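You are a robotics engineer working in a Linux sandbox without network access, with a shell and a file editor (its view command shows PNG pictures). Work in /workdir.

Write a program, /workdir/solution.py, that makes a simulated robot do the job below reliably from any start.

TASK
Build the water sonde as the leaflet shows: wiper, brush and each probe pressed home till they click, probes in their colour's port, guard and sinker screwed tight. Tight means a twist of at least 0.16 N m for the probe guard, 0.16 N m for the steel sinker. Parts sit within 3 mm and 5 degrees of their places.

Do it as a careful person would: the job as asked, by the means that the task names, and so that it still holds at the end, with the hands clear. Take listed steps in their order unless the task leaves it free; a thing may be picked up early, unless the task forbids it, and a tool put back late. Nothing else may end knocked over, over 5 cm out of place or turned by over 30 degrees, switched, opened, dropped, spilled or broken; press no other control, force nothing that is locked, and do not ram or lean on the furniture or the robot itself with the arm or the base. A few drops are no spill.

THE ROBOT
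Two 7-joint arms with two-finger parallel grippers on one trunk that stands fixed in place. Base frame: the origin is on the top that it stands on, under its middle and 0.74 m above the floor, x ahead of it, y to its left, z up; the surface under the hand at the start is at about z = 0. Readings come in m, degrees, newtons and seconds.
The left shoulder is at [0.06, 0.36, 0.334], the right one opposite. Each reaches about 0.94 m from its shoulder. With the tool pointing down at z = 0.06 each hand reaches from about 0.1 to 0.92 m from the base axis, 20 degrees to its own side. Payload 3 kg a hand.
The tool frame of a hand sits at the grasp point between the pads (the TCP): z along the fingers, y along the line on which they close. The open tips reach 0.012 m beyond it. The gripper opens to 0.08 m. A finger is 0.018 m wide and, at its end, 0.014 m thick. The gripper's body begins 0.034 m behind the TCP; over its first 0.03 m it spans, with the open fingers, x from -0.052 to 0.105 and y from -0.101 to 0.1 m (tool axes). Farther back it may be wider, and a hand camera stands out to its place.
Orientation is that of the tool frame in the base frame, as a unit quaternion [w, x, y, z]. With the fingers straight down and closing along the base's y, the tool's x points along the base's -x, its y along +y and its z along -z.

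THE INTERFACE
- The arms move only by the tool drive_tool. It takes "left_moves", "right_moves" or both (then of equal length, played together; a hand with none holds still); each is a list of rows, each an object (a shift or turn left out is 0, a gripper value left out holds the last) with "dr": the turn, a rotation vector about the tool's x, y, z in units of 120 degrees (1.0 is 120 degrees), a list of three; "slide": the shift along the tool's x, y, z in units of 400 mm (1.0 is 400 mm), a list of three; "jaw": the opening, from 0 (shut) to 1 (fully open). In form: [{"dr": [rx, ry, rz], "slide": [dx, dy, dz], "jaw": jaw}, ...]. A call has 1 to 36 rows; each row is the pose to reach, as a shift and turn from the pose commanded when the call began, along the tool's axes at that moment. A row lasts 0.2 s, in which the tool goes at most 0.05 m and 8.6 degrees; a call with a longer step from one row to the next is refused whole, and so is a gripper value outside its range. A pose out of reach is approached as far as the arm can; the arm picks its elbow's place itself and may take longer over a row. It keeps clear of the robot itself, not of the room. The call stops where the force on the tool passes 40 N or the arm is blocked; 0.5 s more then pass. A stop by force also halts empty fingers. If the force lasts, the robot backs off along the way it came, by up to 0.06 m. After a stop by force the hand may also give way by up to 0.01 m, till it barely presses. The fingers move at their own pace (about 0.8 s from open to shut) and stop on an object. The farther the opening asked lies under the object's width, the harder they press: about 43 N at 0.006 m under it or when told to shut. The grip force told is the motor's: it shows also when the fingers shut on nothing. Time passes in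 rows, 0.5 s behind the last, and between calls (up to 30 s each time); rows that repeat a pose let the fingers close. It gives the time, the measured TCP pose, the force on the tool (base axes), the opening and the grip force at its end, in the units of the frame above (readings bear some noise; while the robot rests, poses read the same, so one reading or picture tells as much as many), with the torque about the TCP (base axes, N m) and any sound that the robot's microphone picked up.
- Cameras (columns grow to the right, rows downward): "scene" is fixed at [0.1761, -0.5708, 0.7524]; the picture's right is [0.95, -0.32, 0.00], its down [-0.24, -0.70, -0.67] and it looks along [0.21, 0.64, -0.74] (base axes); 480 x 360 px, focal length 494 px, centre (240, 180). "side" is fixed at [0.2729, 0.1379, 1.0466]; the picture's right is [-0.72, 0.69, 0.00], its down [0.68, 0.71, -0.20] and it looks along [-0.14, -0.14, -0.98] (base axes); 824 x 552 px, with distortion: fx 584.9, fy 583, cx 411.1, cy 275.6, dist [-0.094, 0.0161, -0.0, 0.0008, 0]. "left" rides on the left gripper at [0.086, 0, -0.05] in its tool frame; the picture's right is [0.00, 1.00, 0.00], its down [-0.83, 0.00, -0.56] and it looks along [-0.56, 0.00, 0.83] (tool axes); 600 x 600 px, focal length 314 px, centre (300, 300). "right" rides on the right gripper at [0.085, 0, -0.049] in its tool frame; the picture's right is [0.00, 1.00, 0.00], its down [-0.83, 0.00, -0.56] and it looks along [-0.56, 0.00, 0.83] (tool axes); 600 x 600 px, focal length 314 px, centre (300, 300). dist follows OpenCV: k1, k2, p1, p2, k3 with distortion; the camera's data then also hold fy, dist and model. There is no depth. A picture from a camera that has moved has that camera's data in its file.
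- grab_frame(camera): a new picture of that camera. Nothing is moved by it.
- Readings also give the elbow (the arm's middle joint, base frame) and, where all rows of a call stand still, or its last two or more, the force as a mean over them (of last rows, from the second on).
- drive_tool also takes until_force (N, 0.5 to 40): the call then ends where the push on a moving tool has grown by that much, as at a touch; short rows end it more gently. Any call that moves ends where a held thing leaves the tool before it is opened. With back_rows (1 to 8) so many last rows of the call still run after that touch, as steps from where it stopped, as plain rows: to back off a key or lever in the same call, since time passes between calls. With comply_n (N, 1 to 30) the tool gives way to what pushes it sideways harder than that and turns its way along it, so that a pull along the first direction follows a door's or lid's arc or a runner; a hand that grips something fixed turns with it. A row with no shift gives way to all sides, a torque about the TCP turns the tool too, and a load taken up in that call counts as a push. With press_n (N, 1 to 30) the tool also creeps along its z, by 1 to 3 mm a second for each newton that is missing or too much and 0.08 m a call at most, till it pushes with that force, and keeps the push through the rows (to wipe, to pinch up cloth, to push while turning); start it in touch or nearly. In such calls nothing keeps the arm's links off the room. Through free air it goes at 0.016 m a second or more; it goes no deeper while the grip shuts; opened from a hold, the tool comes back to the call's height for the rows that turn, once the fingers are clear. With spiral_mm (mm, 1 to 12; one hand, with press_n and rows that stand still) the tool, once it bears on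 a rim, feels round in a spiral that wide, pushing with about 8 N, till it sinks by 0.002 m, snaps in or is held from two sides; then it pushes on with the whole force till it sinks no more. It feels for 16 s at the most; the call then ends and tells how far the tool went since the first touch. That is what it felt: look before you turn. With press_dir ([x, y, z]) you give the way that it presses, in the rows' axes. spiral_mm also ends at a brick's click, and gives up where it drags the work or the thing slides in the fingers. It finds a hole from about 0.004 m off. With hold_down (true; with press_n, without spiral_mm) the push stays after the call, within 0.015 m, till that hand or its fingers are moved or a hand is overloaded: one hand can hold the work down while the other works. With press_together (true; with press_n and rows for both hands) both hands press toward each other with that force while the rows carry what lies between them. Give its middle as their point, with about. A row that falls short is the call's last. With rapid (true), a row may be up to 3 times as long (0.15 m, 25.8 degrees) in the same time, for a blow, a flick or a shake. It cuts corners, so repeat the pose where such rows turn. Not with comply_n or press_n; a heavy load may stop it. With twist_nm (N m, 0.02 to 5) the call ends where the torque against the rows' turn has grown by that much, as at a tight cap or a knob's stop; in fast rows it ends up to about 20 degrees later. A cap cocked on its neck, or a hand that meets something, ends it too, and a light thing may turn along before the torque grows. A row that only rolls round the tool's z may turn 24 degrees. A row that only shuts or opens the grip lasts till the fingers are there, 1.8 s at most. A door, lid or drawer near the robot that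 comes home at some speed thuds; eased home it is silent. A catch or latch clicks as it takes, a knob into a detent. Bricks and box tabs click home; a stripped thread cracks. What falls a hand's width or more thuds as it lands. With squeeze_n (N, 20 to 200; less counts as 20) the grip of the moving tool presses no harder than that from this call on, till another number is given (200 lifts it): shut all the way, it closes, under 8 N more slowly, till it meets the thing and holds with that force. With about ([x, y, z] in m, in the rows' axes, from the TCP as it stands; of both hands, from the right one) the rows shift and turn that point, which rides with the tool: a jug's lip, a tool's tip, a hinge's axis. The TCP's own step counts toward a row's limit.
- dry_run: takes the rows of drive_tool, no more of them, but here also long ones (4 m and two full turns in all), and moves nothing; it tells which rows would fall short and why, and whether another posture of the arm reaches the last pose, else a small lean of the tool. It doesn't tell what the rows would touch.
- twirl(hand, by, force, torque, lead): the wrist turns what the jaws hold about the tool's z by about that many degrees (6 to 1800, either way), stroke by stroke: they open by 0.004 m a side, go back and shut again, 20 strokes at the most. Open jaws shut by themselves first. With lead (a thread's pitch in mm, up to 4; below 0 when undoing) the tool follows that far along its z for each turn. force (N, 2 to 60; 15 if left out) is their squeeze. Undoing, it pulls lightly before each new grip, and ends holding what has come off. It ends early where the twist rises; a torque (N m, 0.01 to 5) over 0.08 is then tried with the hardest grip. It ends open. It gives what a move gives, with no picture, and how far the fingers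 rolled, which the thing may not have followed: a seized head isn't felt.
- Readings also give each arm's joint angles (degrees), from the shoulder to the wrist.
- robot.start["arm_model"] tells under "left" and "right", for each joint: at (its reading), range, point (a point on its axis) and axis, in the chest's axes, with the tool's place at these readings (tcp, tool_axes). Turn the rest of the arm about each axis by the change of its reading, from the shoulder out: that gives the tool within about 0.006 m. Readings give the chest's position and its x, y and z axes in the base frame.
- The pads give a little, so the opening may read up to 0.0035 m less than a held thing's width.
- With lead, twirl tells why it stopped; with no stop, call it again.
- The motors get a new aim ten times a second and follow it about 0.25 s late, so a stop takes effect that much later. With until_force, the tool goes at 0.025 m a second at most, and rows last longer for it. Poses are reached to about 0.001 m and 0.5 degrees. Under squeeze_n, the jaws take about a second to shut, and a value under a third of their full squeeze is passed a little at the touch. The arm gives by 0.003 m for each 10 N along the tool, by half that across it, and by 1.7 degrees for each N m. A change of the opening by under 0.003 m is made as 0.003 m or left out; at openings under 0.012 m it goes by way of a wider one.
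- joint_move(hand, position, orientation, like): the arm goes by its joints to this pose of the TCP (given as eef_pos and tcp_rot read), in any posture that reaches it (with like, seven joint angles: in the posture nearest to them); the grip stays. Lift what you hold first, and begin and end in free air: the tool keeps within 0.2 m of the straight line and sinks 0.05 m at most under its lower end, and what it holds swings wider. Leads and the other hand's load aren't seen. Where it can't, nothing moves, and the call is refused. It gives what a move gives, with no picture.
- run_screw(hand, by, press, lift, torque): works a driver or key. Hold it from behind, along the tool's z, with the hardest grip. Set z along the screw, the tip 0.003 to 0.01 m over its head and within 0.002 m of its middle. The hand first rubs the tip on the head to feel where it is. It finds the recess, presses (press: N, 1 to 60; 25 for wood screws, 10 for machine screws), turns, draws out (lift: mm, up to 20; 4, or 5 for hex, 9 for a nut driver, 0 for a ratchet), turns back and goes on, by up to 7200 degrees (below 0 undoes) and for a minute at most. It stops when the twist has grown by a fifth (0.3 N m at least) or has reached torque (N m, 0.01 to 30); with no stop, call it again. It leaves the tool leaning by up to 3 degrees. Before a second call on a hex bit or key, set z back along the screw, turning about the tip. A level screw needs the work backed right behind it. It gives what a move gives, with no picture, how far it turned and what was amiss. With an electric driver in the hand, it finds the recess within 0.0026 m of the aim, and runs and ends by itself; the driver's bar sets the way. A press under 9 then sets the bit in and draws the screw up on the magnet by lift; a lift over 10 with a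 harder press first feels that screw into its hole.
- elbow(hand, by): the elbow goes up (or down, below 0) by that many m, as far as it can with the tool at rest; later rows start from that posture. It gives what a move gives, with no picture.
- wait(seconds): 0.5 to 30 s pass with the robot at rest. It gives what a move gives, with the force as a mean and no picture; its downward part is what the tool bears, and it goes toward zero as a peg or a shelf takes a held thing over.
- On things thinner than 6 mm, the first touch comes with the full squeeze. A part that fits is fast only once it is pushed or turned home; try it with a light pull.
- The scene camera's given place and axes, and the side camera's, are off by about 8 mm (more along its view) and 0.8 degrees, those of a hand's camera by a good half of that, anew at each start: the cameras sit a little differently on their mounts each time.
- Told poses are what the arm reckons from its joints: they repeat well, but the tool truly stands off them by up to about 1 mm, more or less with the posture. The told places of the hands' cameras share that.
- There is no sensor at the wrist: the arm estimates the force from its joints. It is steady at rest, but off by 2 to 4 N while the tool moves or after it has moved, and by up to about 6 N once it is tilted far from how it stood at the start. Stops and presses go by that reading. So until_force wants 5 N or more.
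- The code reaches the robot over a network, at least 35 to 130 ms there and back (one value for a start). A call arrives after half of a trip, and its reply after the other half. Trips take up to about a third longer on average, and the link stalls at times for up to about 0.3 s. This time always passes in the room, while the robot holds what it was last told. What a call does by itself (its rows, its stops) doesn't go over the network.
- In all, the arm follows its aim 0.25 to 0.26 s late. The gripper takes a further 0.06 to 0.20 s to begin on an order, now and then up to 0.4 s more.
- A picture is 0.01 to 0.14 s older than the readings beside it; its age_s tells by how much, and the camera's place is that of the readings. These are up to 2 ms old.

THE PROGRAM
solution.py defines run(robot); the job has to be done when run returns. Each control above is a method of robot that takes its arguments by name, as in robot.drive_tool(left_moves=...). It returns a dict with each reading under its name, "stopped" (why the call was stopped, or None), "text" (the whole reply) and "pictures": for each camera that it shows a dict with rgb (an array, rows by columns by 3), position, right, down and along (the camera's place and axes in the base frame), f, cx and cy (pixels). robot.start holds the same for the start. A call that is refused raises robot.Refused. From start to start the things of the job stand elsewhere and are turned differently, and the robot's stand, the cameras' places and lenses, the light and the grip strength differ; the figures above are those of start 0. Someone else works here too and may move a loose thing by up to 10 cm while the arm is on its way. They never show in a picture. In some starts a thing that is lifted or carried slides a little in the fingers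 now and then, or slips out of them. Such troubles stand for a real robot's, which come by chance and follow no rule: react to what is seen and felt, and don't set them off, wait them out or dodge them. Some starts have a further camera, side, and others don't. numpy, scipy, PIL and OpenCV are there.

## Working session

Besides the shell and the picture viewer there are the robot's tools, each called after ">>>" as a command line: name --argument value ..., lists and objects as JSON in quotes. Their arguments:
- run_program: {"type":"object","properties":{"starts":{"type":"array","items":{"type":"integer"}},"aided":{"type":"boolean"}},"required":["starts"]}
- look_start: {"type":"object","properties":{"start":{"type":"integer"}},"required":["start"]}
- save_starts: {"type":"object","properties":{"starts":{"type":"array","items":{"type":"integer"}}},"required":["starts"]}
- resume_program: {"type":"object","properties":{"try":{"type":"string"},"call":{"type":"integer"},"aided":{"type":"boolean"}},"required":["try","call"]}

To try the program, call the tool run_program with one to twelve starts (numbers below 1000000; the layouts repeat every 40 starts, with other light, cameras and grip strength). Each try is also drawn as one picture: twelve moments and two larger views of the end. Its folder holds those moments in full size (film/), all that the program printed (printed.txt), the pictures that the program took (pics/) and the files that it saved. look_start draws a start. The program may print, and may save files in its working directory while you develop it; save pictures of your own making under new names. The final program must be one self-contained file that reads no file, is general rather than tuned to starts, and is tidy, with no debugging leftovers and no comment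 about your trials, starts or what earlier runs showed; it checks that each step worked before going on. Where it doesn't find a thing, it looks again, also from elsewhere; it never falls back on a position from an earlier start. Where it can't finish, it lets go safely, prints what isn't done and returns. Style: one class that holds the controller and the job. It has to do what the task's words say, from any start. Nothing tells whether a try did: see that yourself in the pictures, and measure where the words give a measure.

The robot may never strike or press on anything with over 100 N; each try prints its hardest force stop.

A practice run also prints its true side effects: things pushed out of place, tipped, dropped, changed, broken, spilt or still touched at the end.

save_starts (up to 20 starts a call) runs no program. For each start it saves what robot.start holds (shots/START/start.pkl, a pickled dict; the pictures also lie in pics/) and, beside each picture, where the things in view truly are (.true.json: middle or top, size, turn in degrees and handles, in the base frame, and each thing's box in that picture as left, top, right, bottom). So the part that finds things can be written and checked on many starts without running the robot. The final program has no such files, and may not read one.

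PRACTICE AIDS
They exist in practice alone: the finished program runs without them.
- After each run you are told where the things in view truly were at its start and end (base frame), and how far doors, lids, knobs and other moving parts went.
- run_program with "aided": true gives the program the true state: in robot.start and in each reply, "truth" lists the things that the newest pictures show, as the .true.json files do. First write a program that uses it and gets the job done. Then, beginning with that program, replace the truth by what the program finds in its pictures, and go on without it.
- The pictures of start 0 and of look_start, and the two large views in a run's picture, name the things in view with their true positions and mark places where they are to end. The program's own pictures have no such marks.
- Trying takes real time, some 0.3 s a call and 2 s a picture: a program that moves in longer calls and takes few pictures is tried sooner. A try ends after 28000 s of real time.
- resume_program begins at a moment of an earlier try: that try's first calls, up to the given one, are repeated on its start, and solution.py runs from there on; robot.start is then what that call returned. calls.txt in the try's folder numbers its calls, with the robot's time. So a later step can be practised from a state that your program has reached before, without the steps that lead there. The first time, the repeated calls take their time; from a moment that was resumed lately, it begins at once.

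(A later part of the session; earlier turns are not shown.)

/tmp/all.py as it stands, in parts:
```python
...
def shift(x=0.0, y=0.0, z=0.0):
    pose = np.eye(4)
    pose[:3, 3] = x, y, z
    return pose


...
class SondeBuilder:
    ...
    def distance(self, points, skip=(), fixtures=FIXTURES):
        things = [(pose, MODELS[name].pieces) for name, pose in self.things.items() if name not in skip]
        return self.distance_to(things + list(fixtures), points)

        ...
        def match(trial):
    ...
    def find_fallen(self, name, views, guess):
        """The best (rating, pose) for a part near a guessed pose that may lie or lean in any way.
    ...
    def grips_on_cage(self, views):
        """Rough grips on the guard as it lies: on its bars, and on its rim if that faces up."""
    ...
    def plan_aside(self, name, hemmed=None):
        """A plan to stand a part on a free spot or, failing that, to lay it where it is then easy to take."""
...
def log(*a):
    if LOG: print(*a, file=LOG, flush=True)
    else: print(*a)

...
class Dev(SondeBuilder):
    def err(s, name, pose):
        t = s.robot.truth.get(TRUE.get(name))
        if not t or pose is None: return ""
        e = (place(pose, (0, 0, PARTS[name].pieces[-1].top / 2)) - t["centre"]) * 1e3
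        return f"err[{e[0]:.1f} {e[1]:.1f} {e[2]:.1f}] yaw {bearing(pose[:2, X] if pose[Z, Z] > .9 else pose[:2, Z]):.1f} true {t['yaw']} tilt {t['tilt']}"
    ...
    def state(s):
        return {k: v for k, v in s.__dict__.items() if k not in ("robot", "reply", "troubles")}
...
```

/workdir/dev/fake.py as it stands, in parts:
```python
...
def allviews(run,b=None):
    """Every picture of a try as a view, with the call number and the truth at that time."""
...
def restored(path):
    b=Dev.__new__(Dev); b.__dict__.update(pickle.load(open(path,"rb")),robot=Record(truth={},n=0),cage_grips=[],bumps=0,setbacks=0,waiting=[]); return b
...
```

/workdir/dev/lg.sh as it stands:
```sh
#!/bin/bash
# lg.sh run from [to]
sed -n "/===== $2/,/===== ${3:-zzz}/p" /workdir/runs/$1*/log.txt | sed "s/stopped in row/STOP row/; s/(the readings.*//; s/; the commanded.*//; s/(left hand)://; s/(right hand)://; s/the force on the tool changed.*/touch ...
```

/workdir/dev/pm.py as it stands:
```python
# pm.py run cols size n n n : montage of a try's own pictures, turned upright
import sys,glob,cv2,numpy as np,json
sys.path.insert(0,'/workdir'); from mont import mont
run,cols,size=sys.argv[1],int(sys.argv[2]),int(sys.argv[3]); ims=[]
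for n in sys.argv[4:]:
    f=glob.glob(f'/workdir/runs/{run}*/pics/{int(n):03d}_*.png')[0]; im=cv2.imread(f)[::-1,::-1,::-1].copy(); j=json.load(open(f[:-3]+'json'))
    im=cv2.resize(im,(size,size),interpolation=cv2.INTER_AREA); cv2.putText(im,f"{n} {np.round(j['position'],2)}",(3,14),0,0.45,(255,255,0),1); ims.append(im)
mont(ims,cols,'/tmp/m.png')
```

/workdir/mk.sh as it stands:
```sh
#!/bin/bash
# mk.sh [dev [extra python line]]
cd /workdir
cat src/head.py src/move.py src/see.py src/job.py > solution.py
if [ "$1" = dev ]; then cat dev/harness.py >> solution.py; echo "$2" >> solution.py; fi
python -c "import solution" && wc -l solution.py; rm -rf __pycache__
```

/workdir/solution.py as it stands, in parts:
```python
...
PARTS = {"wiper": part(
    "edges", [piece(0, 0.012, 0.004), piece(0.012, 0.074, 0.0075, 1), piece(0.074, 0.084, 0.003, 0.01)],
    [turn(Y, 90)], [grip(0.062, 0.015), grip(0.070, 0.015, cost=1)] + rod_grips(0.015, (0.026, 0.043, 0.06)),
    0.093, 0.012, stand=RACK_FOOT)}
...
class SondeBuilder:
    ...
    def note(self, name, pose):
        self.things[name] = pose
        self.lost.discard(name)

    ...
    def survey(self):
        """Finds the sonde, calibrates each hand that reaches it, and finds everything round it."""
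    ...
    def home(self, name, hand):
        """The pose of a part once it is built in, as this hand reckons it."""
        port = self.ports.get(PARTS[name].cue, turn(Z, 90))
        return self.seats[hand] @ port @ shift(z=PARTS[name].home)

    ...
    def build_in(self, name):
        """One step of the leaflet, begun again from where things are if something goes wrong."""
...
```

View /tmp/m.png

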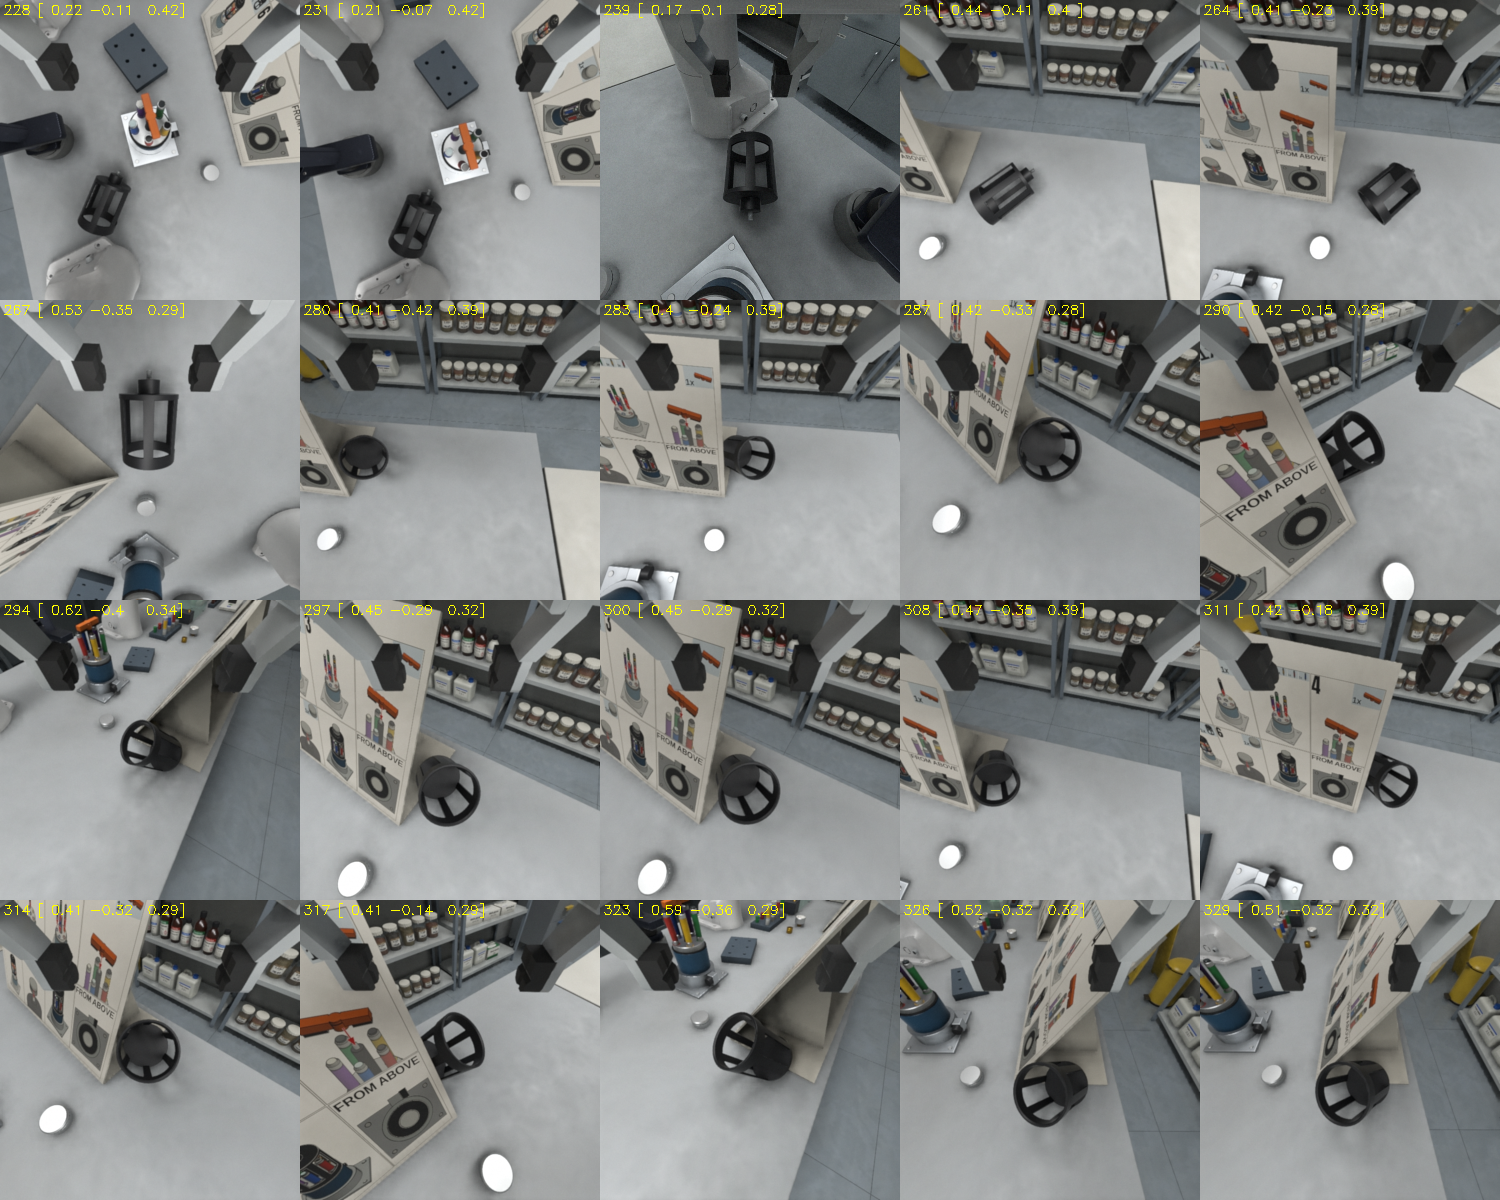

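```bash
cd /workdir; cat dev/mkstates.py; cat > /tmp/sv.py <<'E'
def SCRIPT(b):
    b.survey(); pickle.dump(b.state(), open("state_0.pkl", "wb"))
E
./mk.sh dev; cat /tmp/sv.py >> solution.py; for s in 344 348 349 347 341; do echo; echo $s; grep -c . runs/056_start$s/calls.txt; ls runs/056_start$s/pics/*.png | sed 's/.*\///; s/_\(.\).*/\1/' | tr '\n' ' '; done
```

```text
import sys,pickle,base64,os,re
out=[]
for p in sys.argv[1:]:
    n=int(re.search(r'state_(\d+)',p)[1]); f=open(os.path.dirname(p)+'/rec.pkl','rb'); q=None
    for k in range(n+1):
        r=pickle.load(f)[2]
        if not isinstance(r,str) and 'left_joint angles' in r: q=list(r['left_joint angles'])+list(r['right_joint angles'])
    out.append((q,base64.b64encode(open(p,'rb').read()).decode()))
print('STATE =',repr(out))
1617 solution.py

344
376
000l 000r 000s 000s 006l 009l 013l 016l 020l 023l 027l 035r 039r 042r 046r 049r 057r 060r 064r 071r 094r 115r 134r 152r 172r 190r 193r 196r 204r 211r 215r 220r 224r 234r 237r 240r 243r 249r 254r 271r 274r 277r 286r 342r 345r 351r 359r 
348
375
000l 000r 000s 000s 006l 009l 013l 016l 020l 023l 027l 035r 039r 043r 046r 053r 056r 060r 063r 067r 091r 112r 132r 151r 171r 189r 192r 198r 205r 213r 219r 222r 229l 247l 250l 253l 263l 266l 270l 275l 278l 282l 290l 348l 351l 354l 363l 
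349
444
000l 000r 000s 000s 006l 009l 015l 021l 025l 028l 032l 040r 044r 048r 051r 055r 060r 063r 067r 073r 092r 116l 142r 145r 168l 188l 208l 211l 215l 229l 232l 235l 243l 250l 258l 262l 265l 268l 281l 284l 287l 290l 295l 303r 319r 322r 325r 335r 338r 341r 345r 350r 353r 361r 423r 426r 433l 440l 
347
1327
000l 000r 000s 000s 006l 009l 013l 016l 023l 026l 033l 041r 045r 049r 052r 059r 062r 066r 069r 076r 095r 1001r 1005r 1008r 1011r 1014r 1017r 1021r 1026r 1031r 1034r 1039r 1042r 1046r 1049r 1052r 1059l 1064l 1067l 1072l 1075l 1079l 1084l 1091r 1094r 1097r 1100r 1104r 1108r 1111r 1114r 1117r 1122r 1125r 1129r 1134r 1137r 1142r 1145r 1149r 1152r 1155r 1162l 1167l 116r 1170l 1175l 1178l 1182l 1186l 1192l 1195l 1205l 1208l 1215r 1220r 1223r 1226r 1229r 1233r 1238r 1243r 1249r 1252r 1256r 1259r 1263r 1266r 1269r 1276l 1281l 1284l 1289l 1292l 1296l 1300l 1308r 1311r 1315r 1318r 1321r 1324r 1328r 1332r 1336r 1339r 1342r 1346r 1350r 1353r 1356r 1363l 1368l 1372l 1377l 137r 1380l 1384l 1388l 1395r 1398r 159r 179r 196r 199r 207l 216l 231l 240l 248l 256r 259r 264r 278r 281r 285r 289r 292r 296r 305r 308r 312r 316r 319r 323r 340r 343r 348r 361r 364r 367r 371r 374r 380r 393r 396r 399r 402r 406r 412r 429r 432r 435r 443r 504r 507r 515l 527l 530l 533l 536l 544r 549r 552r 555r 558r 563r 566r 570r 573r 576r 583l 589l 592l 597l 600l 604l 608l 616r 619r 623r 626r 629r 633r 637r 640r 643r 647r 653r 659r 662r 665r 669r 672r 677r 680r 683r 690l 694l 699l 705l 708l 712l 716l 723r 726r 730r 733r 736r 741r 745r 748r 751r 754r 757r 761r 764r 768r 771r 774r 782l 787l 790l 795l 798l 802l 806l 814r 817r 821r 824r 827r 830r 833r 837r 842r 847r 850r 855r 858r 862r 865r 868r 875l 880l 883l 888l 891l 896l 900l 907r 910r 914r 917r 920r 923r 927r 931r 935r 939r 942r 946r 949r 953r 956r 959r 966l 971l 974l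 979l 982l 987l 991l 998r 
341
393
000l 000r 000s 000s 006l 009l 013l 016l 020l 023l 027l 035r 039r 042r 046r 052r 056r 059r 063r 069r 090r 109r 131r 154r 172r 190r 193r 196r 204r 212r 215r 218r 224r 231r 234r 239r 249r 252r 256r 259r 263r 269r 285r 288r 296l 305l 366r 369r 375r 382r 
```

>>> run_program --starts '[343,344,348,340]' --aided true

```text
start 343: the program ran to its end; ended at 71 s after 52 calls; force stops 0; side effects: none; picture: runs/057_start343/film.png
truly, at the start (base frame, m): wiper motor middle [0.252, 0.1, 0.052], turned -69.0 degrees; acidity probe middle [0.281, 0.164, 0.047], turned -69.0 degrees; conductivity probe middle [0.216, 0.193, 0.047], turned -69.0 degrees; oxygen probe middle [0.298, 0.117, 0.047], turned -69.0 degrees; turbidity probe middle [0.234, 0.146, 0.047], turned -69.0 degrees; nitrate probe middle [0.263, 0.211, 0.047], turned -69.0 degrees; wiper brush middle [0.352, -0.053, 0.008], turned 61.0 degrees; probe guard middle [0.111, -0.169, 0.043], turned 135.0 degrees; steel sinker middle [0.361, -0.181, 0.011], turned 40.0 degrees; leaflet middle [0.549, 0.018, 0.133], turned -92.0 degrees; bleed knob middle [0.34, 0.41, 0.01], turned -90.0 degrees
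truly, at the end (base frame, m): wiper motor middle [0.252, 0.1, 0.052], turned -69.0 degrees; acidity probe middle [0.281, 0.164, 0.047], turned -69.0 degrees; conductivity probe middle [0.216, 0.193, 0.047], turned -69.0 degrees; oxygen probe middle [0.298, 0.117, 0.047], turned -69.0 degrees; turbidity probe middle [0.234, 0.146, 0.047], turned -69.0 degrees; nitrate probe middle [0.263, 0.211, 0.047], turned -69.0 degrees; wiper brush middle [0.352, -0.053, 0.008], turned 61.0 degrees; probe guard middle [0.111, -0.169, 0.043], turned 135.0 degrees; steel sinker middle [0.361, -0.181, 0.011], turned 40.0 degrees; probe block middle [0.257, 0.155, 0.011], turned -69.0 degrees; leaflet middle [0.549, 0.018, 0.133], turned -92.0 degrees; leaflet middle [0.554, 0.69, 0.133], turned -90.0 degrees
time 71.2

start 344: the program ran to its end; ended at 68 s after 53 calls; force stops 0; side effects: none; picture: runs/057_start344/film.png
truly, at the start (base frame, m): wiper motor middle [0.305, 0.205, 0.052], turned -81.0 degrees; acidity probe middle [0.346, 0.263, 0.047], turned -81.0 degrees; conductivity probe middle [0.289, 0.304, 0.047], turned -81.0 degrees; oxygen probe middle [0.355, 0.213, 0.047], turned -81.0 degrees; turbidity probe middle [0.297, 0.255, 0.047], turned -81.0 degrees; nitrate probe middle [0.338, 0.312, 0.047], turned -81.0 degrees; wiper brush middle [0.52, -0.253, 0.008], turned 133.0 degrees; probe guard middle [0.193, 0.096, 0.043], turned 92.0 degrees; steel sinker middle [0.31, -0.096, 0.011], turned 133.0 degrees; bleed knob middle [0.39, 0.46, 0.01], turned -90.0 degrees; vacuum gauge middle [0.4, 0.55, 0.017], turned -90.0 degrees; leaflet middle [0.548, 0.103, 0.133], turned -104.0 degrees; extraction cartridge middle [0.295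, 0.441, 0.047], turned -90.0 degrees; extraction cartridge middle [0.295, 0.487, 0.047], turned -90.0 degrees; extraction cartridge middle [0.295, 0.533, 0.047], turned -90.0 degrees; leaflet middle [0.604, 0.74, 0.133], turned -90.0 degrees
truly, at the end (base frame, m): wiper motor middle [0.305, 0.205, 0.052], turned -81.0 degrees; acidity probe middle [0.346, 0.263, 0.047], turned -81.0 degrees; conductivity probe middle [0.289, 0.304, 0.047], turned -81.0 degrees; oxygen probe middle [0.355, 0.213, 0.047], turned -81.0 degrees; turbidity probe middle [0.297, 0.255, 0.047], turned -81.0 degrees; nitrate probe middle [0.338, 0.312, 0.047], turned -81.0 degrees; wiper brush middle [0.52, -0.253, 0.008], turned 133.0 degrees; probe guard middle [0.193, 0.096, 0.043], turned 92.0 degrees; steel sinker middle [0.31, -0.096, 0.011], turned 133.0 degrees; leaflet middle [0.548, 0.103, 0.133], turned -104.0 degrees; probe block middle [0.322, 0.259, 0.011], turned -81.0 degrees; leaflet middle [0.604, 0.74, 0.133], turned -90.0 degrees
time 68.5

start 348: the program ran to its end; ended at 73 s after 53 calls; force stops 0; side effects: none; picture: runs/057_start348/film.png
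truly, at the start (base frame, m): wiper motor middle [0.159, 0.217, 0.052], turned -127.0 degrees; acidity probe middle [0.229, 0.227, 0.047], turned -127.0 degrees; conductivity probe middle [0.219, 0.297, 0.047], turned -127.0 degrees; oxygen probe middle [0.198, 0.187, 0.047], turned -127.0 degrees; turbidity probe middle [0.189, 0.257, 0.047], turned -127.0 degrees; nitrate probe middle [0.259, 0.266, 0.047], turned -127.0 degrees; wiper brush middle [0.455, -0.288, 0.008], turned 87.0 degrees; probe guard middle [0.376, -0.125, 0.043], turned -69.0 degrees; steel sinker middle [0.137, -0.178, 0.011], turned 66.0 degrees; leaflet middle [0.604, 0.018, 0.133], turned -91.0 degrees; bleed knob middle [0.39, 0.46, 0.01], turned -90.0 degrees; vacuum gauge middle [0.4, 0.55, 0.017], turned -90.0 degrees; extraction cartridge middle [0.295, 0.441, 0.047], turned -90.0 degrees; extraction cartridge middle [0.295, 0.487, 0.047], turned -90.0 degrees; extraction cartridge middle [0.295, 0.533, 0.047], turned -90.0 degrees
truly, at the end (base frame, m): wiper motor middle [0.159, 0.217, 0.052], turned -127.0 degrees; acidity probe middle [0.229, 0.227, 0.047], turned -127.0 degrees; conductivity probe middle [0.219, 0.297, 0.047], turned -127.0 degrees; oxygen probe middle [0.198, 0.187, 0.047], turned -127.0 degrees; turbidity probe middle [0.189, 0.257, 0.047], turned -127.0 degrees; nitrate probe middle [0.259, 0.266, 0.047], turned -127.0 degrees; wiper brush middle [0.455, -0.288, 0.008], turned 87.0 degrees; probe guard middle [0.376, -0.125, 0.043], turned -69.0 degrees; steel sinker middle [0.137, -0.178, 0.011], turned 66.0 degrees; probe block middle [0.209, 0.242, 0.011], turned -127.0 degrees; leaflet middle [0.604, 0.018, 0.133], turned -91.0 degrees; leaflet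 middle [0.604, 0.74, 0.133], turned -90.0 degrees
time 73.0

start 340: the program ran to its end; ended at 71 s after 53 calls; force stops 0; side effects: none; picture: runs/057_start340/film.png
truly, at the start (base frame, m): wiper motor middle [0.241, 0.125, 0.052], turned -126.0 degrees; acidity probe middle [0.311, 0.137, 0.047], turned -126.0 degrees; conductivity probe middle [0.3, 0.206, 0.047], turned -126.0 degrees; oxygen probe middle [0.282, 0.096, 0.047], turned -126.0 degrees; turbidity probe middle [0.271, 0.166, 0.047], turned -126.0 degrees; nitrate probe middle [0.34, 0.177, 0.047], turned -126.0 degrees; wiper brush middle [0.397, -0.261, 0.008], turned -26.0 degrees; probe guard middle [0.571, -0.336, 0.043], turned 142.0 degrees; steel sinker middle [0.292, -0.229, 0.011], turned 87.0 degrees; leaflet middle [0.561, 0.007, 0.133], turned -83.0 degrees; bleed knob middle [0.39, 0.36, 0.01], turned -90.0 degrees; extraction cartridge middle [0.295, 0.341, 0.047], turned -90.0 degrees; probe block middle [0.291, 0.151, 0.011], turned -126.0 degrees; vacuum gauge middle [0.4, 0.45, 0.017], turned -90.0 degrees; extraction cartridge middle [0.295, 0.387, 0.047], turned -90.0 degrees
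truly, at the end (base frame, m): wiper motor middle [0.241, 0.125, 0.052], turned -126.0 degrees; acidity probe middle [0.311, 0.137, 0.047], turned -126.0 degrees; conductivity probe middle [0.3, 0.206, 0.047], turned -126.0 degrees; oxygen probe middle [0.282, 0.096, 0.047], turned -126.0 degrees; turbidity probe middle [0.271, 0.166, 0.047], turned -126.0 degrees; nitrate probe middle [0.34, 0.177, 0.047], turned -126.0 degrees; wiper brush middle [0.397, -0.261, 0.008], turned -26.0 degrees; probe guard middle [0.571, -0.336, 0.043], turned 142.0 degrees; steel sinker middle [0.292, -0.229, 0.011], turned 87.0 degrees; leaflet middle [0.561, 0.007, 0.133], turned -83.0 degrees; probe block middle [0.291, 0.151, 0.011], turned -126.0 degrees; leaflet middle [0.604, 0.64, 0.133], turned -90.0 degrees
time 71.0
```

```bash
cd /workdir; cat > dev/from.sh <<'E'
#!/bin/bash
# from.sh survey_state.pkl part [hand] [fallen] [steps]: dev build that goes on with this part, all earlier ones being built
cd /workdir; ./mk.sh dev; python dev/mkstates.py $1 >> solution.py
cat >> solution.py <<F
def SCRIPT(b):
    b.hand = "${3:-right}"
    names = list(PARTS); k = names.index("$2")
    for n in names[:k]: b.built.append(n); b.note(n, b.home(n, list(b.seats)[-1]))
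    if ${4:-0}: b.rests["$2"] = PARTS["$2"].rests; b.lost.add("$2")
    ${6:-pass}
    for n in names[k:k + ${5:-9}]: b.build_in(n)
F
E
chmod +x dev/from.sh; /tmp/py /workdir/dev/pm.py 056_start344 6 250 215 220 224 234 237 240 243 249 254 271 274 277; cp /tmp/m.png /tmp/m1.png;  /tmp/py /workdir/dev/pm.py 056_start348 6 250 219 222 229 247 250 253 263 266 270 275 278 282; python -c "
import cv2,numpy as np
cv2.imwrite('/tmp/m.png',np.vstack([cv2.imread('/tmp/m1.png'),cv2.imread('/tmp/m.png')]))"; grep -n grab runs/056_start344/calls.txt | cut -d' ' -f1 | cut -d: -f1 | tr '\n' ' '; echo; grep -n grab runs/056_start348/calls.txt | cut -d: -f1 | tr '\n' ' '
```

```text
5 8 11 14 17 20 23 30 33 36 39 42 48 51 54 59 76 93 109 125 142 158 161 164 171 178 181 186 189 198 201 204 207 212 217 232 235 238 246 300 303 308 316 
5 8 11 14 17 20 23 30 33 36 39 44 47 50 53 56 74 91 108 124 142 158 161 166 173 180 185 188 195 211 214 217 226 229 232 237 240 243 251 306 309 312 320 
```

View /tmp/m.png

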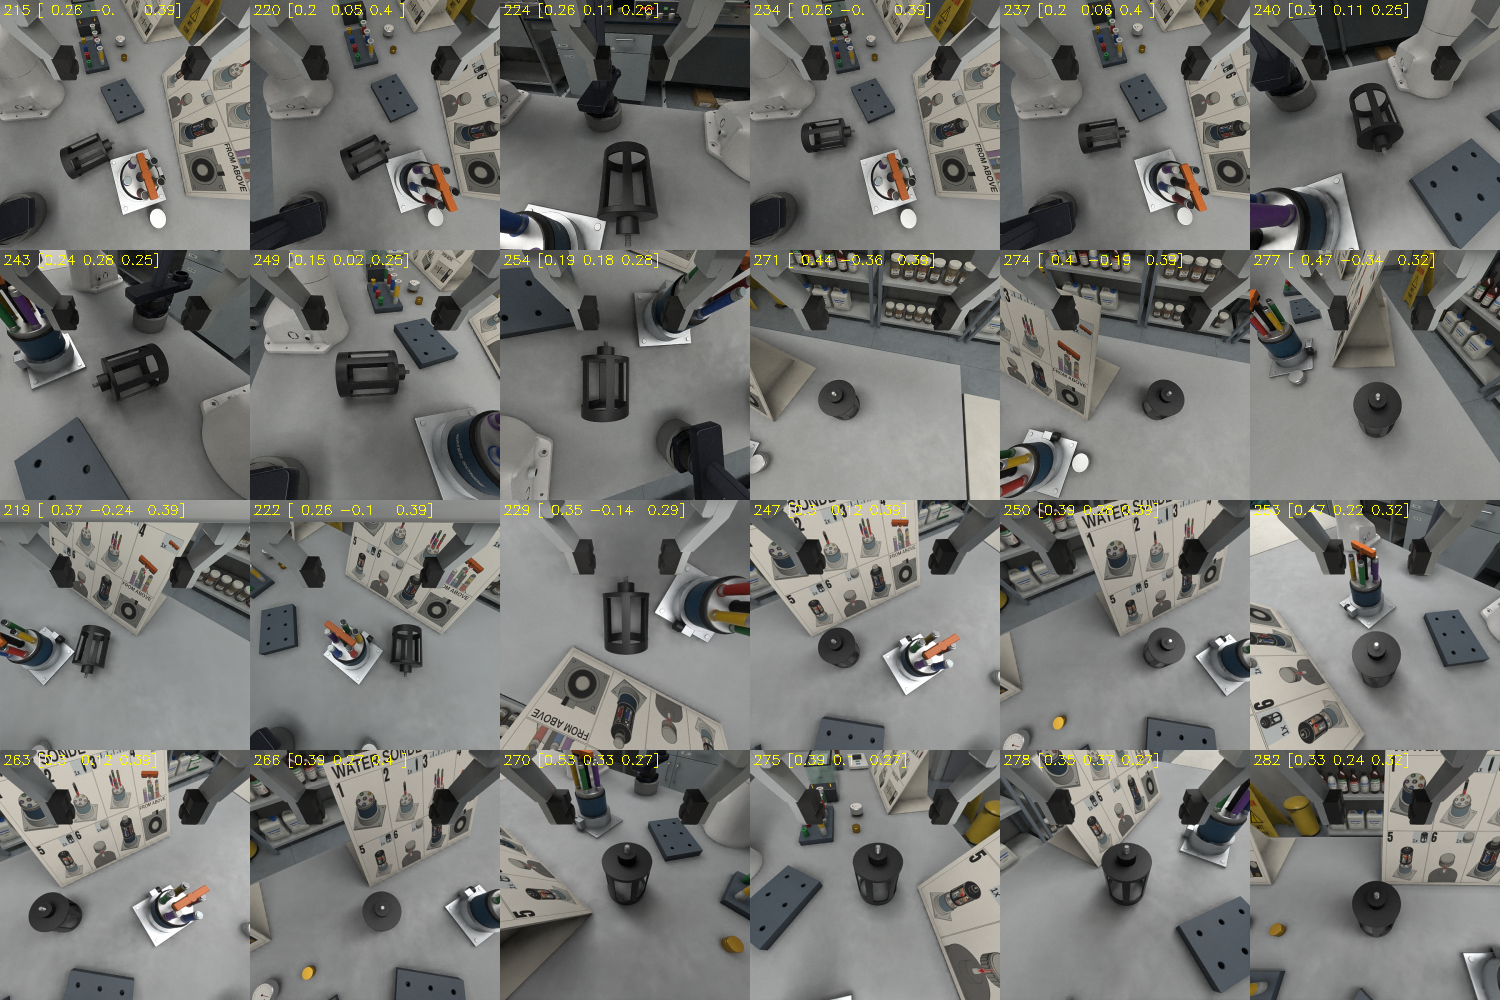

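```bash
cd /workdir; dev/from.sh runs/057_start343/state_0.pkl guard right 1 1 "b.things['guard']=shift(0.5,-0.25)"
```

```text
1617 solution.py
```

>>> resume_program --try "056_start343" --call 238 --aided true

```text
start 343: the program ran to its end; ended at 868 s after 229 calls; force stops 0; side effects: none; picture: runs/058_start343/film.png
truly, at the start (base frame, m): wiper motor middle [0.252, 0.1, 0.052], turned -69.0 degrees; acidity probe middle [0.281, 0.164, 0.047], turned -69.0 degrees; conductivity probe middle [0.216, 0.193, 0.047], turned -69.0 degrees; oxygen probe middle [0.298, 0.117, 0.047], turned -69.0 degrees; turbidity probe middle [0.234, 0.146, 0.047], turned -69.0 degrees; nitrate probe middle [0.263, 0.211, 0.047], turned -69.0 degrees; wiper brush middle [0.352, -0.053, 0.008], turned 61.0 degrees; probe guard middle [0.111, -0.169, 0.043], turned 135.0 degrees; steel sinker middle [0.361, -0.181, 0.011], turned 40.0 degrees; leaflet middle [0.549, 0.018, 0.133], turned -92.0 degrees; bleed knob middle [0.34, 0.41, 0.01], turned -90.0 degrees
truly, at the end (base frame, m): wiper motor middle [0.241, -0.05, 0.135], turned -114.0 degrees; acidity probe middle [0.212, -0.05, 0.13], turned 177.0 degrees; conductivity probe middle [0.231, -0.079, 0.13], turned -149.0 degrees; oxygen probe middle [0.264, -0.067, 0.13], turned -35.0 degrees; turbidity probe middle [0.264, -0.033, 0.13], turned 136.0 degrees; nitrate probe middle [0.232, -0.023, 0.13], turned -96.0 degrees; wiper brush middle [0.241, -0.051, 0.176], turned -90.0 degrees; probe guard middle [0.24, -0.05, 0.161], turned -2.0 degrees; steel sinker middle [0.361, -0.181, 0.011], turned 40.0 degrees; probe block middle [0.257, 0.155, 0.011], turned -69.0 degrees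; leaflet middle [0.543, 0.038, 0.133], turned -95.0 degrees; leaflet middle [0.554, 0.69, 0.133], turned -90.0 degrees
Trouble with the guard: the fingers missed it
Trouble with the guard: the fingers missed it
Trouble with the guard: the fingers missed it
Trouble with the guard: the fingers missed it
time 868.3
```

```bash
cd /workdir; W=175 dev/lg.sh 058_start343 guard | grep -v "^held\|^find" | grep -v "g0.079\|g0.08" | head -90
```

```text
===== guard after call 0
plan sinker 0 right tilt -12 w 0.042 skew 0 cost 3.0 4.3s
note guard [ 0.5528 -0.2053  0.0233] err[-10.9 -13.2 20.6] yaw -130.7 true 37.0 tilt 139
hover guard #9 r0.49 d [-3.7  1.   0. ] err[-12.4 -14.0 20.6] yaw -126.6 true 37.0 tilt 139
note guard [ 0.5491 -0.2043  0.0233] err[-12.4 -14.0 20.6] yaw -126.6 true 37.0 tilt 139
note sinker [ 0.3615 -0.1812  0.    ] err[0.5 -0.2 0.0] yaw 0.0 true 40.0 tilt 0
plan guard 0 None 0.0s
plan guard 4 right tilt -12 w 0.0315 skew 0 cost 2.7 1.4s
  #20 t490.9 r 8  p[0.5069 -0.2615 0.2678] F[-1 -2 2] Tz0.00 g0.048 q[-3 -17 13 151 41 32 -76]
hover guard #21 r0.61 d [ 0.8 -1.5  0. ] err[-12.3 -14.9 20.6] yaw -128.0 true 37.0 tilt 139
  #22 t492.5 r 3  p[0.5067 -0.2614 0.1675] F[-1 -2 1] Tz0.01 g0.048 q[2 -1 13 152 60 17 -93]
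  #23 t494.1 r 5 {uf: 8} p[0.5063 -0.2621 0.1480] F[-1 -2 1] Tz0.05 g0.048 q[2 3 13 150 65 16 -98]
  #24 t496.4 r 8 {uf: 8} p[0.5062 -0.2616 0.1167] F[-2 -1 2] Tz-0.10 g0.048 q[2 9 14 148 77 13 -110]
  #25 t497.8 r 1  p[0.5062 -0.2615 0.1169] F[-2 -1 2] Tz-0.11 g0.0 q[2 9 14 148 77 13 -110]
RECOVER
  #26 t498.9 r 1  p[0.5062 -0.2615 0.1169] F[-2 -1 2] Tz-0.11 g0.012 q[2 9 14 148 77 13 -110]
  #27 t500.9 r 3  p[0.5063 -0.2614 0.2167] F[-2 -2 1] Tz-0.10 g0.012 q[1 -9 12 153 49 23 -81]
plan sinker 0 right tilt -12 w 0.042 skew 0 cost 3.0 4.9s
  #28 t507.8 r 6  p[0.5065 -0.2607 0.4506] F[-3 -2 1] Tz-0.09 g0.012 q[-7 -30 12 136 28 59 -59]
  #29 t510.7 r JM  p[0.5132 -0.3263 0.4505] F[-0 0 2] Tz-0.02 g0.012 q[30 -14 -22 114 -6 89 -6]
note guard [ 0.5485 -0.1961  0.0233] err[-13.0 -11.2 21.6] yaw -136.4 true 32.0 tilt 139
hover guard #38 r0.48 d [-1.6  0.4  0. ] err[-13.9 -11.5 21.6] yaw -134.9 true 32.0 tilt 139
note guard [ 0.5469 -0.1956  0.0233] err[-13.9 -11.5 21.6] yaw -134.9 true 32.0 tilt 139
note sinker [ 0.3615 -0.1808  0.    ] err[0.5 0.2 0.0] yaw 0.0 true 40.0 tilt 0
plan guard 0 None 0.0s
plan guard 4 left tilt 0 w 0.0315 skew 0 cost 2.4 0.8s
  #48 t543.9 l 1  p[0.4128 0.6769 0.4494] F[-2 2 1] Tz0.14 g0.0204 q[31 -38 -57 118 -31 84 -2]
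  #49 t547.2 l JM  p[0.3576 0.0048 0.4499] F[-2 0 -2] Tz0.09 g0.0204 q[65 -12 -0 118 -35 89 -65]
  #51 t551.6 l 12  p[0.4969 -0.2461 0.2673] F[-2 2 -1] Tz0.16 g0.0474 q[63 52 -0 52 -35 90 -67]
hover guard #52 r0.58 d [-0.1 -1.   0. ] err[-14.6 -12.0 21.6] yaw -136.1 true 32.0 tilt 139
  #53 t553.1 l 3  p[0.4958 -0.2458 0.1677] F[-2 1 -1] Tz-0.04 g0.0474 q[63 56 0 59 -36 80 -62]
  #54 t555.0 l 6 {uf: 8} p[0.4953 -0.2461 0.1472] F[-2 1 -1] Tz0.08 g0.0474 q[63 57 0 59 -36 78 -61]
  #55 t557.5 l 8 {uf: 8} p[0.4955 -0.2466 0.1181] F[-1 1 1] Tz-0.08 g0.0474 q[62 59 0 60 -36 76 -60]
  #56 t558.8 l 1  p[0.4956 -0.2461 0.1179] F[-2 1 -0] Tz0.04 g0.0 q[62 59 0 60 -36 76 -60]
RECOVER
  #57 t559.9 l 1  p[0.4956 -0.2461 0.1179] F[-2 1 -0] Tz0.03 g0.012 q[62 59 0 60 -36 76 -60]
  #58 t561.1 l 3  p[0.4953 -0.2455 0.2171] F[-0 1 -1] Tz-0.02 g0.012 q[62 52 1 59 -36 83 -65]
plan sinker 0 left tilt -12 w 0.042 skew 0 cost 3.3 5.1s
  #59 t570.2 l 11  p[0.3565 0.0010 0.4506] F[1 0 -2] Tz0.31 g0.012 q[64 -12 1 118 -34 88 -66]
  #60 t572.6 l JM  p[0.4130 0.6776 0.4675] F[-1 0 1] Tz0.05 g0.012 q[32 -38 -56 115 -31 87 -2]
note guard [ 0.5024 -0.226   0.107 ] err[6.7 -26.7 0.7] yaw -18.8 true 32.0 tilt 139
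hover guard #69 r0.29 d [-3.9  0.8  0. ] err[2.9 -25.7 0.7] yaw -18.4 true 32.0 tilt 139
note guard [ 0.5497 -0.2008  0.0233] err[-14.1 -13.4 21.6] yaw -141.4 true 32.0 tilt 139
note sinker [ 0.3613 -0.1806  0.    ] err[0.3 0.4 0.0] yaw 0.0 true 40.0 tilt 0
plan guard 0 None 0.0s
plan guard 4 left tilt 0 w 0.0315 skew 0 cost 3.0 0.9s
  #80 t611.9 l 22  p[0.6007 -0.0961 0.3772] F[-2 1 -2] Tz-0.06 g0.048 q[70 33 -30 73 -19 79 86]
  #81 t614.0 l 7  p[0.4946 -0.2449 0.2677] F[-1 1 -1] Tz0.02 g0.048 q[78 48 -25 63 -18 78 104]
hover guard #82 r0.59 d [-1.8  0.2  0. ] err[-15.1 -14.1 21.6] yaw -139.6 true 32.0 tilt 139
  #83 t616.4 l 3  p[0.4930 -0.2484 0.1682] F[-2 1 -1] Tz0.00 g0.048 q[77 56 -24 64 -17 72 109]
  #84 t618.2 l 6 {uf: 8} p[0.4944 -0.2461 0.1470] F[-2 -1 0] Tz0.17 g0.048 q[77 57 -24 65 -17 70 110]
  #85 t620.5 l 8 {uf: 8} p[0.4939 -0.2472 0.1182] F[-2 -0 -0] Tz0.09 g0.048 q[77 60 -23 65 -17 68 111]
  #86 t622.0 l 1  p[0.4939 -0.2471 0.1175] F[-3 1 1] Tz-0.10 g0.0 q[77 60 -23 64 -17 68 111]
RECOVER
  #87 t623.1 l 1  p[0.4939 -0.2471 0.1175] F[-3 1 1] Tz-0.10 g0.012 q[77 60 -23 64 -17 68 111]
  #88 t624.5 l 3  p[0.4941 -0.2461 0.2176] F[-1 -1 -2] Tz0.02 g0.012 q[78 52 -24 64 -18 75 107]
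plan sinker 0 left tilt -12 w 0.042 skew 0 cost 3.3 5.4s
  #89 t632.7 l 11  p[0.3603 -0.0027 0.4502] F[-3 0 -0] Tz-0.04 g0.012 q[92 -14 -25 118 -41 89 115]
  #90 t637.1 l JM  p[0.4131 0.6770 0.4679] F[-2 1 0] Tz0.04 g0.012 q[32 -38 -56 115 -31 87 -2]
note guard [ 0.5021 -0.2261  0.107 ] err[6.5 -26.7 0.7] yaw -18.6 true 32.0 tilt 139
hover guard #99 r0.30 d [-3.2  1.2  0. ] err[3.8 -23.8 0.7] yaw -16.1 true 32.0 tilt 139
note guard [ 0.5151 -0.2266  0.    ] err[-17.9 -14.6 11.5] yaw 0.0 true 32.0 tilt 139
note sinker [ 0.3611 -0.1806  0.    ] err[0.1 0.4 0.0] yaw 0.0 true 40.0 tilt 0
plan guard 0 None 0.2s
plan guard 4 right tilt 12 w 0.0315 skew 0 cost 2.1 1.8s
  #110 t677.6 r 8  p[0.5148 -0.2269 0.2674] F[-1 -1 1] Tz0.02 g0.048 q[7 -9 6 140 17 48 -88]
hover guard #111 r0.32 d [-3.7  0.   0. ] err[-21.5 -14.6 11.5] yaw 0.0 true 32.0 tilt 139
  #113 t679.3 r 3  p[0.5118 -0.2267 0.2686] F[-0 -2 2] Tz0.01 g0.048 q[7 -10 6 140 17 48 -88]
hover guard #114 r0.31 d [-0.2 -0.7  0. ] err[-21.7 -15.3 11.5] yaw 0.0 true 32.0 tilt 139
  #115 t680.8 r 3  p[0.5113 -0.2270 0.1676] F[-1 -2 2] Tz0.04 g0.048 q[8 2 7 144 22 32 -94]
  #116 t682.5 r 5 {uf: 8} p[0.5115 -0.2268 0.1483] F[-1 -0 1] Tz0.06 g0.048 q[8 5 7 144 23 30 -95]
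  #117 t684.9 r 8 {uf: 8} p[0.5113 -0.2274 0.1173] F[-2 -1 1] Tz0.11 g0.048 q[8 10 8 144 25 25 -97]
  #118 t686.4 r 1  p[0.5118 -0.2275 0.1175] F[-2 -0 0] Tz0.00 g0.0041 q[8 10 8 144 25 25 -97]
RECOVER
  #119 t687.4 r 1  p[0.5121 -0.2273 0.1176] F[-2 -1 0] Tz0.02 g0.0162 q[8 10 8 144 25 25 -98]
  #120 t688.7 r 3  p[0.5107 -0.2281 0.2178] F[-1 -1 2] Tz0.01 g0.0161 q[8 -4 6 143 19 40 -91]
plan sinker 0 right tilt -12 w 0.042 skew 0 cost 3.0 5.4s
note guard [ 0.4972 -0.3694  0.0421] err[1.6 -0.1 -0.9] yaw 94.0 true 4.0 tilt 90
hover guard #129 r0.64 d [-0.7 -0.3  0. ] err[0.6 -0.4 -0.9] yaw 94.2 true 4.0 tilt 90
note guard [ 0.4964 -0.3697  0.0421] err[0.6 -0.4 -0.9] yaw 94.2 true 4.0 tilt 90
note sinker [ 0.3615 -0.181   0.    ] err[0.5 0.0 0.0] yaw 0.0 true 40.0 tilt 0
plan guard 0 None 0.0s
plan guard 4 right tilt 55 w 0.0125 skew 0 cost 9.5 0.8s
  #140 t734.5 r 9  p[0.4942 -0.3293 0.2298] F[2 1 2] Tz-0.12 g0.0284 q[17 -4 -2 141 -39 61 -54]
hover guard #141 r0.57 d [ 0.2 -1.1  0. ] err[1.1 -1.4 -0.9] yaw 94.0 true 4.0 tilt 90
  #142 t736.0 r 3  p[0.4962 -0.3307 0.1304] F[1 2 2] Tz0.00 g0.0284 q[16 9 -3 141 -46 50 -44]
  #143 t737.8 r 6 {uf: 8} p[0.4961 -0.3307 0.1098] F[2 1 3] Tz-0.06 g0.0284 q[16 12 -3 141 -49 47 -42]
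  #144 t740.1 r 8 {uf: 8} p[0.4957 -0.3303 0.0802] F[1 1 4] Tz-0.08 g0.0284 q[16 17 -3 140 -51 44 -38]
  #145 t741.4 r 1  p[0.4957 -0.3303 0.0802] F[2 0 4] Tz-0.09 g0.0134 q[16 17 -3 140 -51 44 -38]
  #146 t742.4 r 2  p[0.4955 -0.3299 0.1302] F[3 3 1] Tz-0.31 g0.0134 q[16 9 -2 142 -46 50 -44]
```

```bash
cd /workdir; /tmp/py /workdir/dev/pm.py 056_start347 5 280 504 507 515 527 530 533 536 544 549 552; grep -n grab runs/056_start347/calls.txt | cut -d: -f1 | tr '\n' ' ' | cut -c1-330; echo; sed -n '440,475p' runs/056_start347/calls.txt | awk '{printf "%s:%s:%s ", $1,$2,substr($4,1,4)}'; echo; cat > /tmp/a2.py <<'E'
import glob,re
import collections
C=collections.Counter(); N=collections.Counter()
for f in sorted(glob.glob('/workdir/runs/04[8]*/log.txt')+glob.glob('/workdir/runs/05[34]*/log.txt')):
    step=None; held=False
    for l in open(f):
        m=re.match(r'===== (\w+ ?\w*) after',l)
        if m: step=m[1].replace(' after','').split()[-1] if 'probe' in l else m[1].split()[0]; N[step]+=1
        m=re.match(r'\s+#\d+ t\S+ \w (\S+) .* g([\d.]+) q',l)
        if m and m[1]=='JM' and step:
            g=float(m[2]); w={'wiper':.015,'probe':.014,'brush':.014,'guard':.0315,'sinker':.042}[step]
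            if abs(g-w)<.002 or step=='brush' and abs(g-.068)<.002 or step=='guard' and abs(g-.013)<.002: C[step]+=1
print(C,N)
E
python /tmp/a2.py
```

```text
5 8 11 14 19 22 27 34 37 40 43 48 51 54 57 62 77 94 112 131 148 164 167 174 182 196 204 212 219 222 227 240 243 246 250 253 256 265 268 271 275 278 281 297 300 305 317 320 323 327 330 335 347 350 353 356 360 365 381 384 387 395 454 457 464 476 479 482 485 492 497 500 503 506 510 513 517 520 523 530 535 538 543 546 550 554 561 56

440:802.0:driv 441:802.9:driv 442:803.7:driv 443:804.5:driv 444:805.4:driv 445:806.2:driv 446:807.0:driv 447:807.9:driv 448:808.8:driv 449:810.2:driv 450:811.2:driv 451:811.4:dry_ 452:816.9:driv 453:818.9:driv 454:819.0:grab 455:819.2:dry_ 456:821.4:driv 457:821.5:grab 458:827.7:driv 459:830.8:join 460:832.4:driv 461:835.8:join 462:836.0:dry_ 463:840.0:driv 464:840.1:grab 465:841.8:driv 466:844.0:driv 467:845.8:driv 468:846.9:driv 469:847.4:dry_ 470:850.2:driv 471:851.6:driv 472:853.0:driv 473:853.2:dry_ 474:858.6:driv 475:860.5:driv 
Counter({'guard': 24, 'probe': 23, 'sinker': 5, 'brush': 5, 'wiper': 5}) Counter({'probe': 184, 'wiper': 36, 'brush': 36, 'guard': 36, 'sinker': 35})
```

View /tmp/m.png

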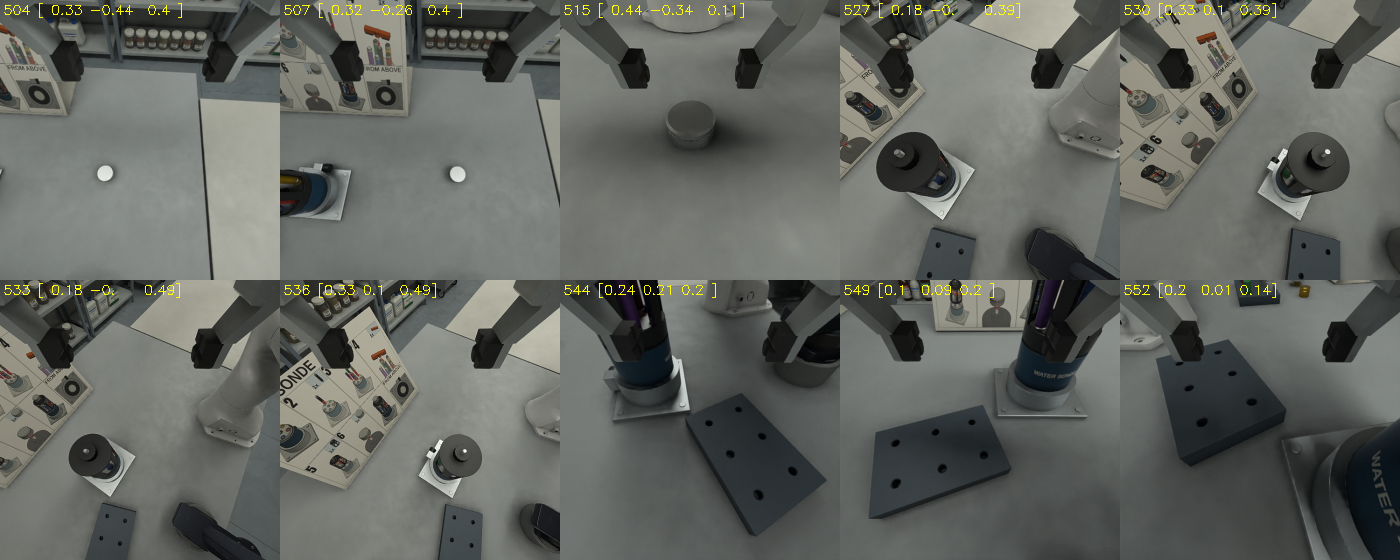

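```bash
cd /workdir; cat > /tmp/a3.py <<'E'
from fake import *
b=restored('/workdir/runs/057_start343/state_0.pkl'); b.refused=[]; b.failures=[]
for n in list(PARTS)[:7]: b.built.append(n); b.things[n]=b.home(n,'right')
b,V=allviews('058_start343',b); V={v.n:v for v in V}; print(sorted(V))
print(b.things['easel'][:3,3],b.things['leaflet'][:3,3])
groups=[[n for n in V if lo<n<hi] for lo,hi in((8,19),(37,48),(68,80),(98,110))]
for mode in (0,1):
    if mode: 
        b.is_free=lambda name,points:(b.distance(points,(name,'rack','easel'))>0)&(points[:,X]>0.03)
    for g in groups:
        vs=[V[n] for n in g]; b.robot.truth=vs[0].truth; b.things['guard']=shift(0.53,-0.2,0)
        import io,contextlib
        with contextlib.redirect_stdout(io.StringIO()): r,p=b.find_fallen('guard',vs,b.things['guard'])
        print(mode,g,f'{r:.2f}',b.err('guard',p),'tilt est',np.degrees(np.arccos(p[Z,Z])).round())
        if mode:
            b.things['guard']=p; b.cage_grips=b.grips_on_cage(vs); b.plan_aside('guard')
E
/tmp/py /tmp/a3.py
```

```text
[3, 6, 9, 12, 16, 21, 32, 35, 38, 41, 45, 52, 63, 66, 69, 72, 76, 82, 93, 96, 99, 102, 106, 111, 114, 123, 126, 129, 132, 136, 141, 159, 162, 165, 173]
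[ 0.6477  0.0167 -0.    ] [0.4527 0.0175 0.    ]
0 [9, 12, 16] 0.35 err[-15.5 -20.5 10.5] yaw 0.0 true 37.0 tilt 139 tilt est 0.0
0 [38, 41, 45] 0.36 err[-14.1 -11.6 21.6] yaw -134.2 true 32.0 tilt 139 tilt est 37.0
0 [69, 72, 76] 0.37 err[-18.6 -14.5 11.5] yaw 0.0 true 32.0 tilt 139 tilt est 0.0
0 [99, 102, 106] 0.38 err[-18.0 -14.8 11.5] yaw 0.0 true 32.0 tilt 139 tilt est 0.0
1 [9, 12, 16] 0.55 err[-0.4 1.5 -3.0] yaw 53.5 true 37.0 tilt 139 tilt est 141.0
plan guard 4 None 0.2s
plan guard 12 right tilt 140 w 0.004 skew 0 cost 7.9 0.6s
1 [38, 41, 45] 0.53 err[-1.4 1.9 -1.9] yaw 46.5 true 32.0 tilt 139 tilt est 143.0
plan guard 4 None 0.2s
plan guard 12 right tilt 140 w 0.004 skew 0 cost 8.3 0.6s
1 [69, 72, 76] 0.58 err[1.4 -1.3 -4.3] yaw 37.8 true 32.0 tilt 139 tilt est 142.0
plan guard 4 None 0.2s
plan guard 12 left tilt 140 w 0.004 skew 0 cost 8.9 0.6s
1 [99, 102, 106] 0.56 err[-0.2 -1.5 -1.9] yaw 40.4 true 32.0 tilt 139 tilt est 143.0
plan guard 4 None 0.2s
plan guard 12 left tilt 140 w 0.004 skew 0 cost 8.8 0.6s
```

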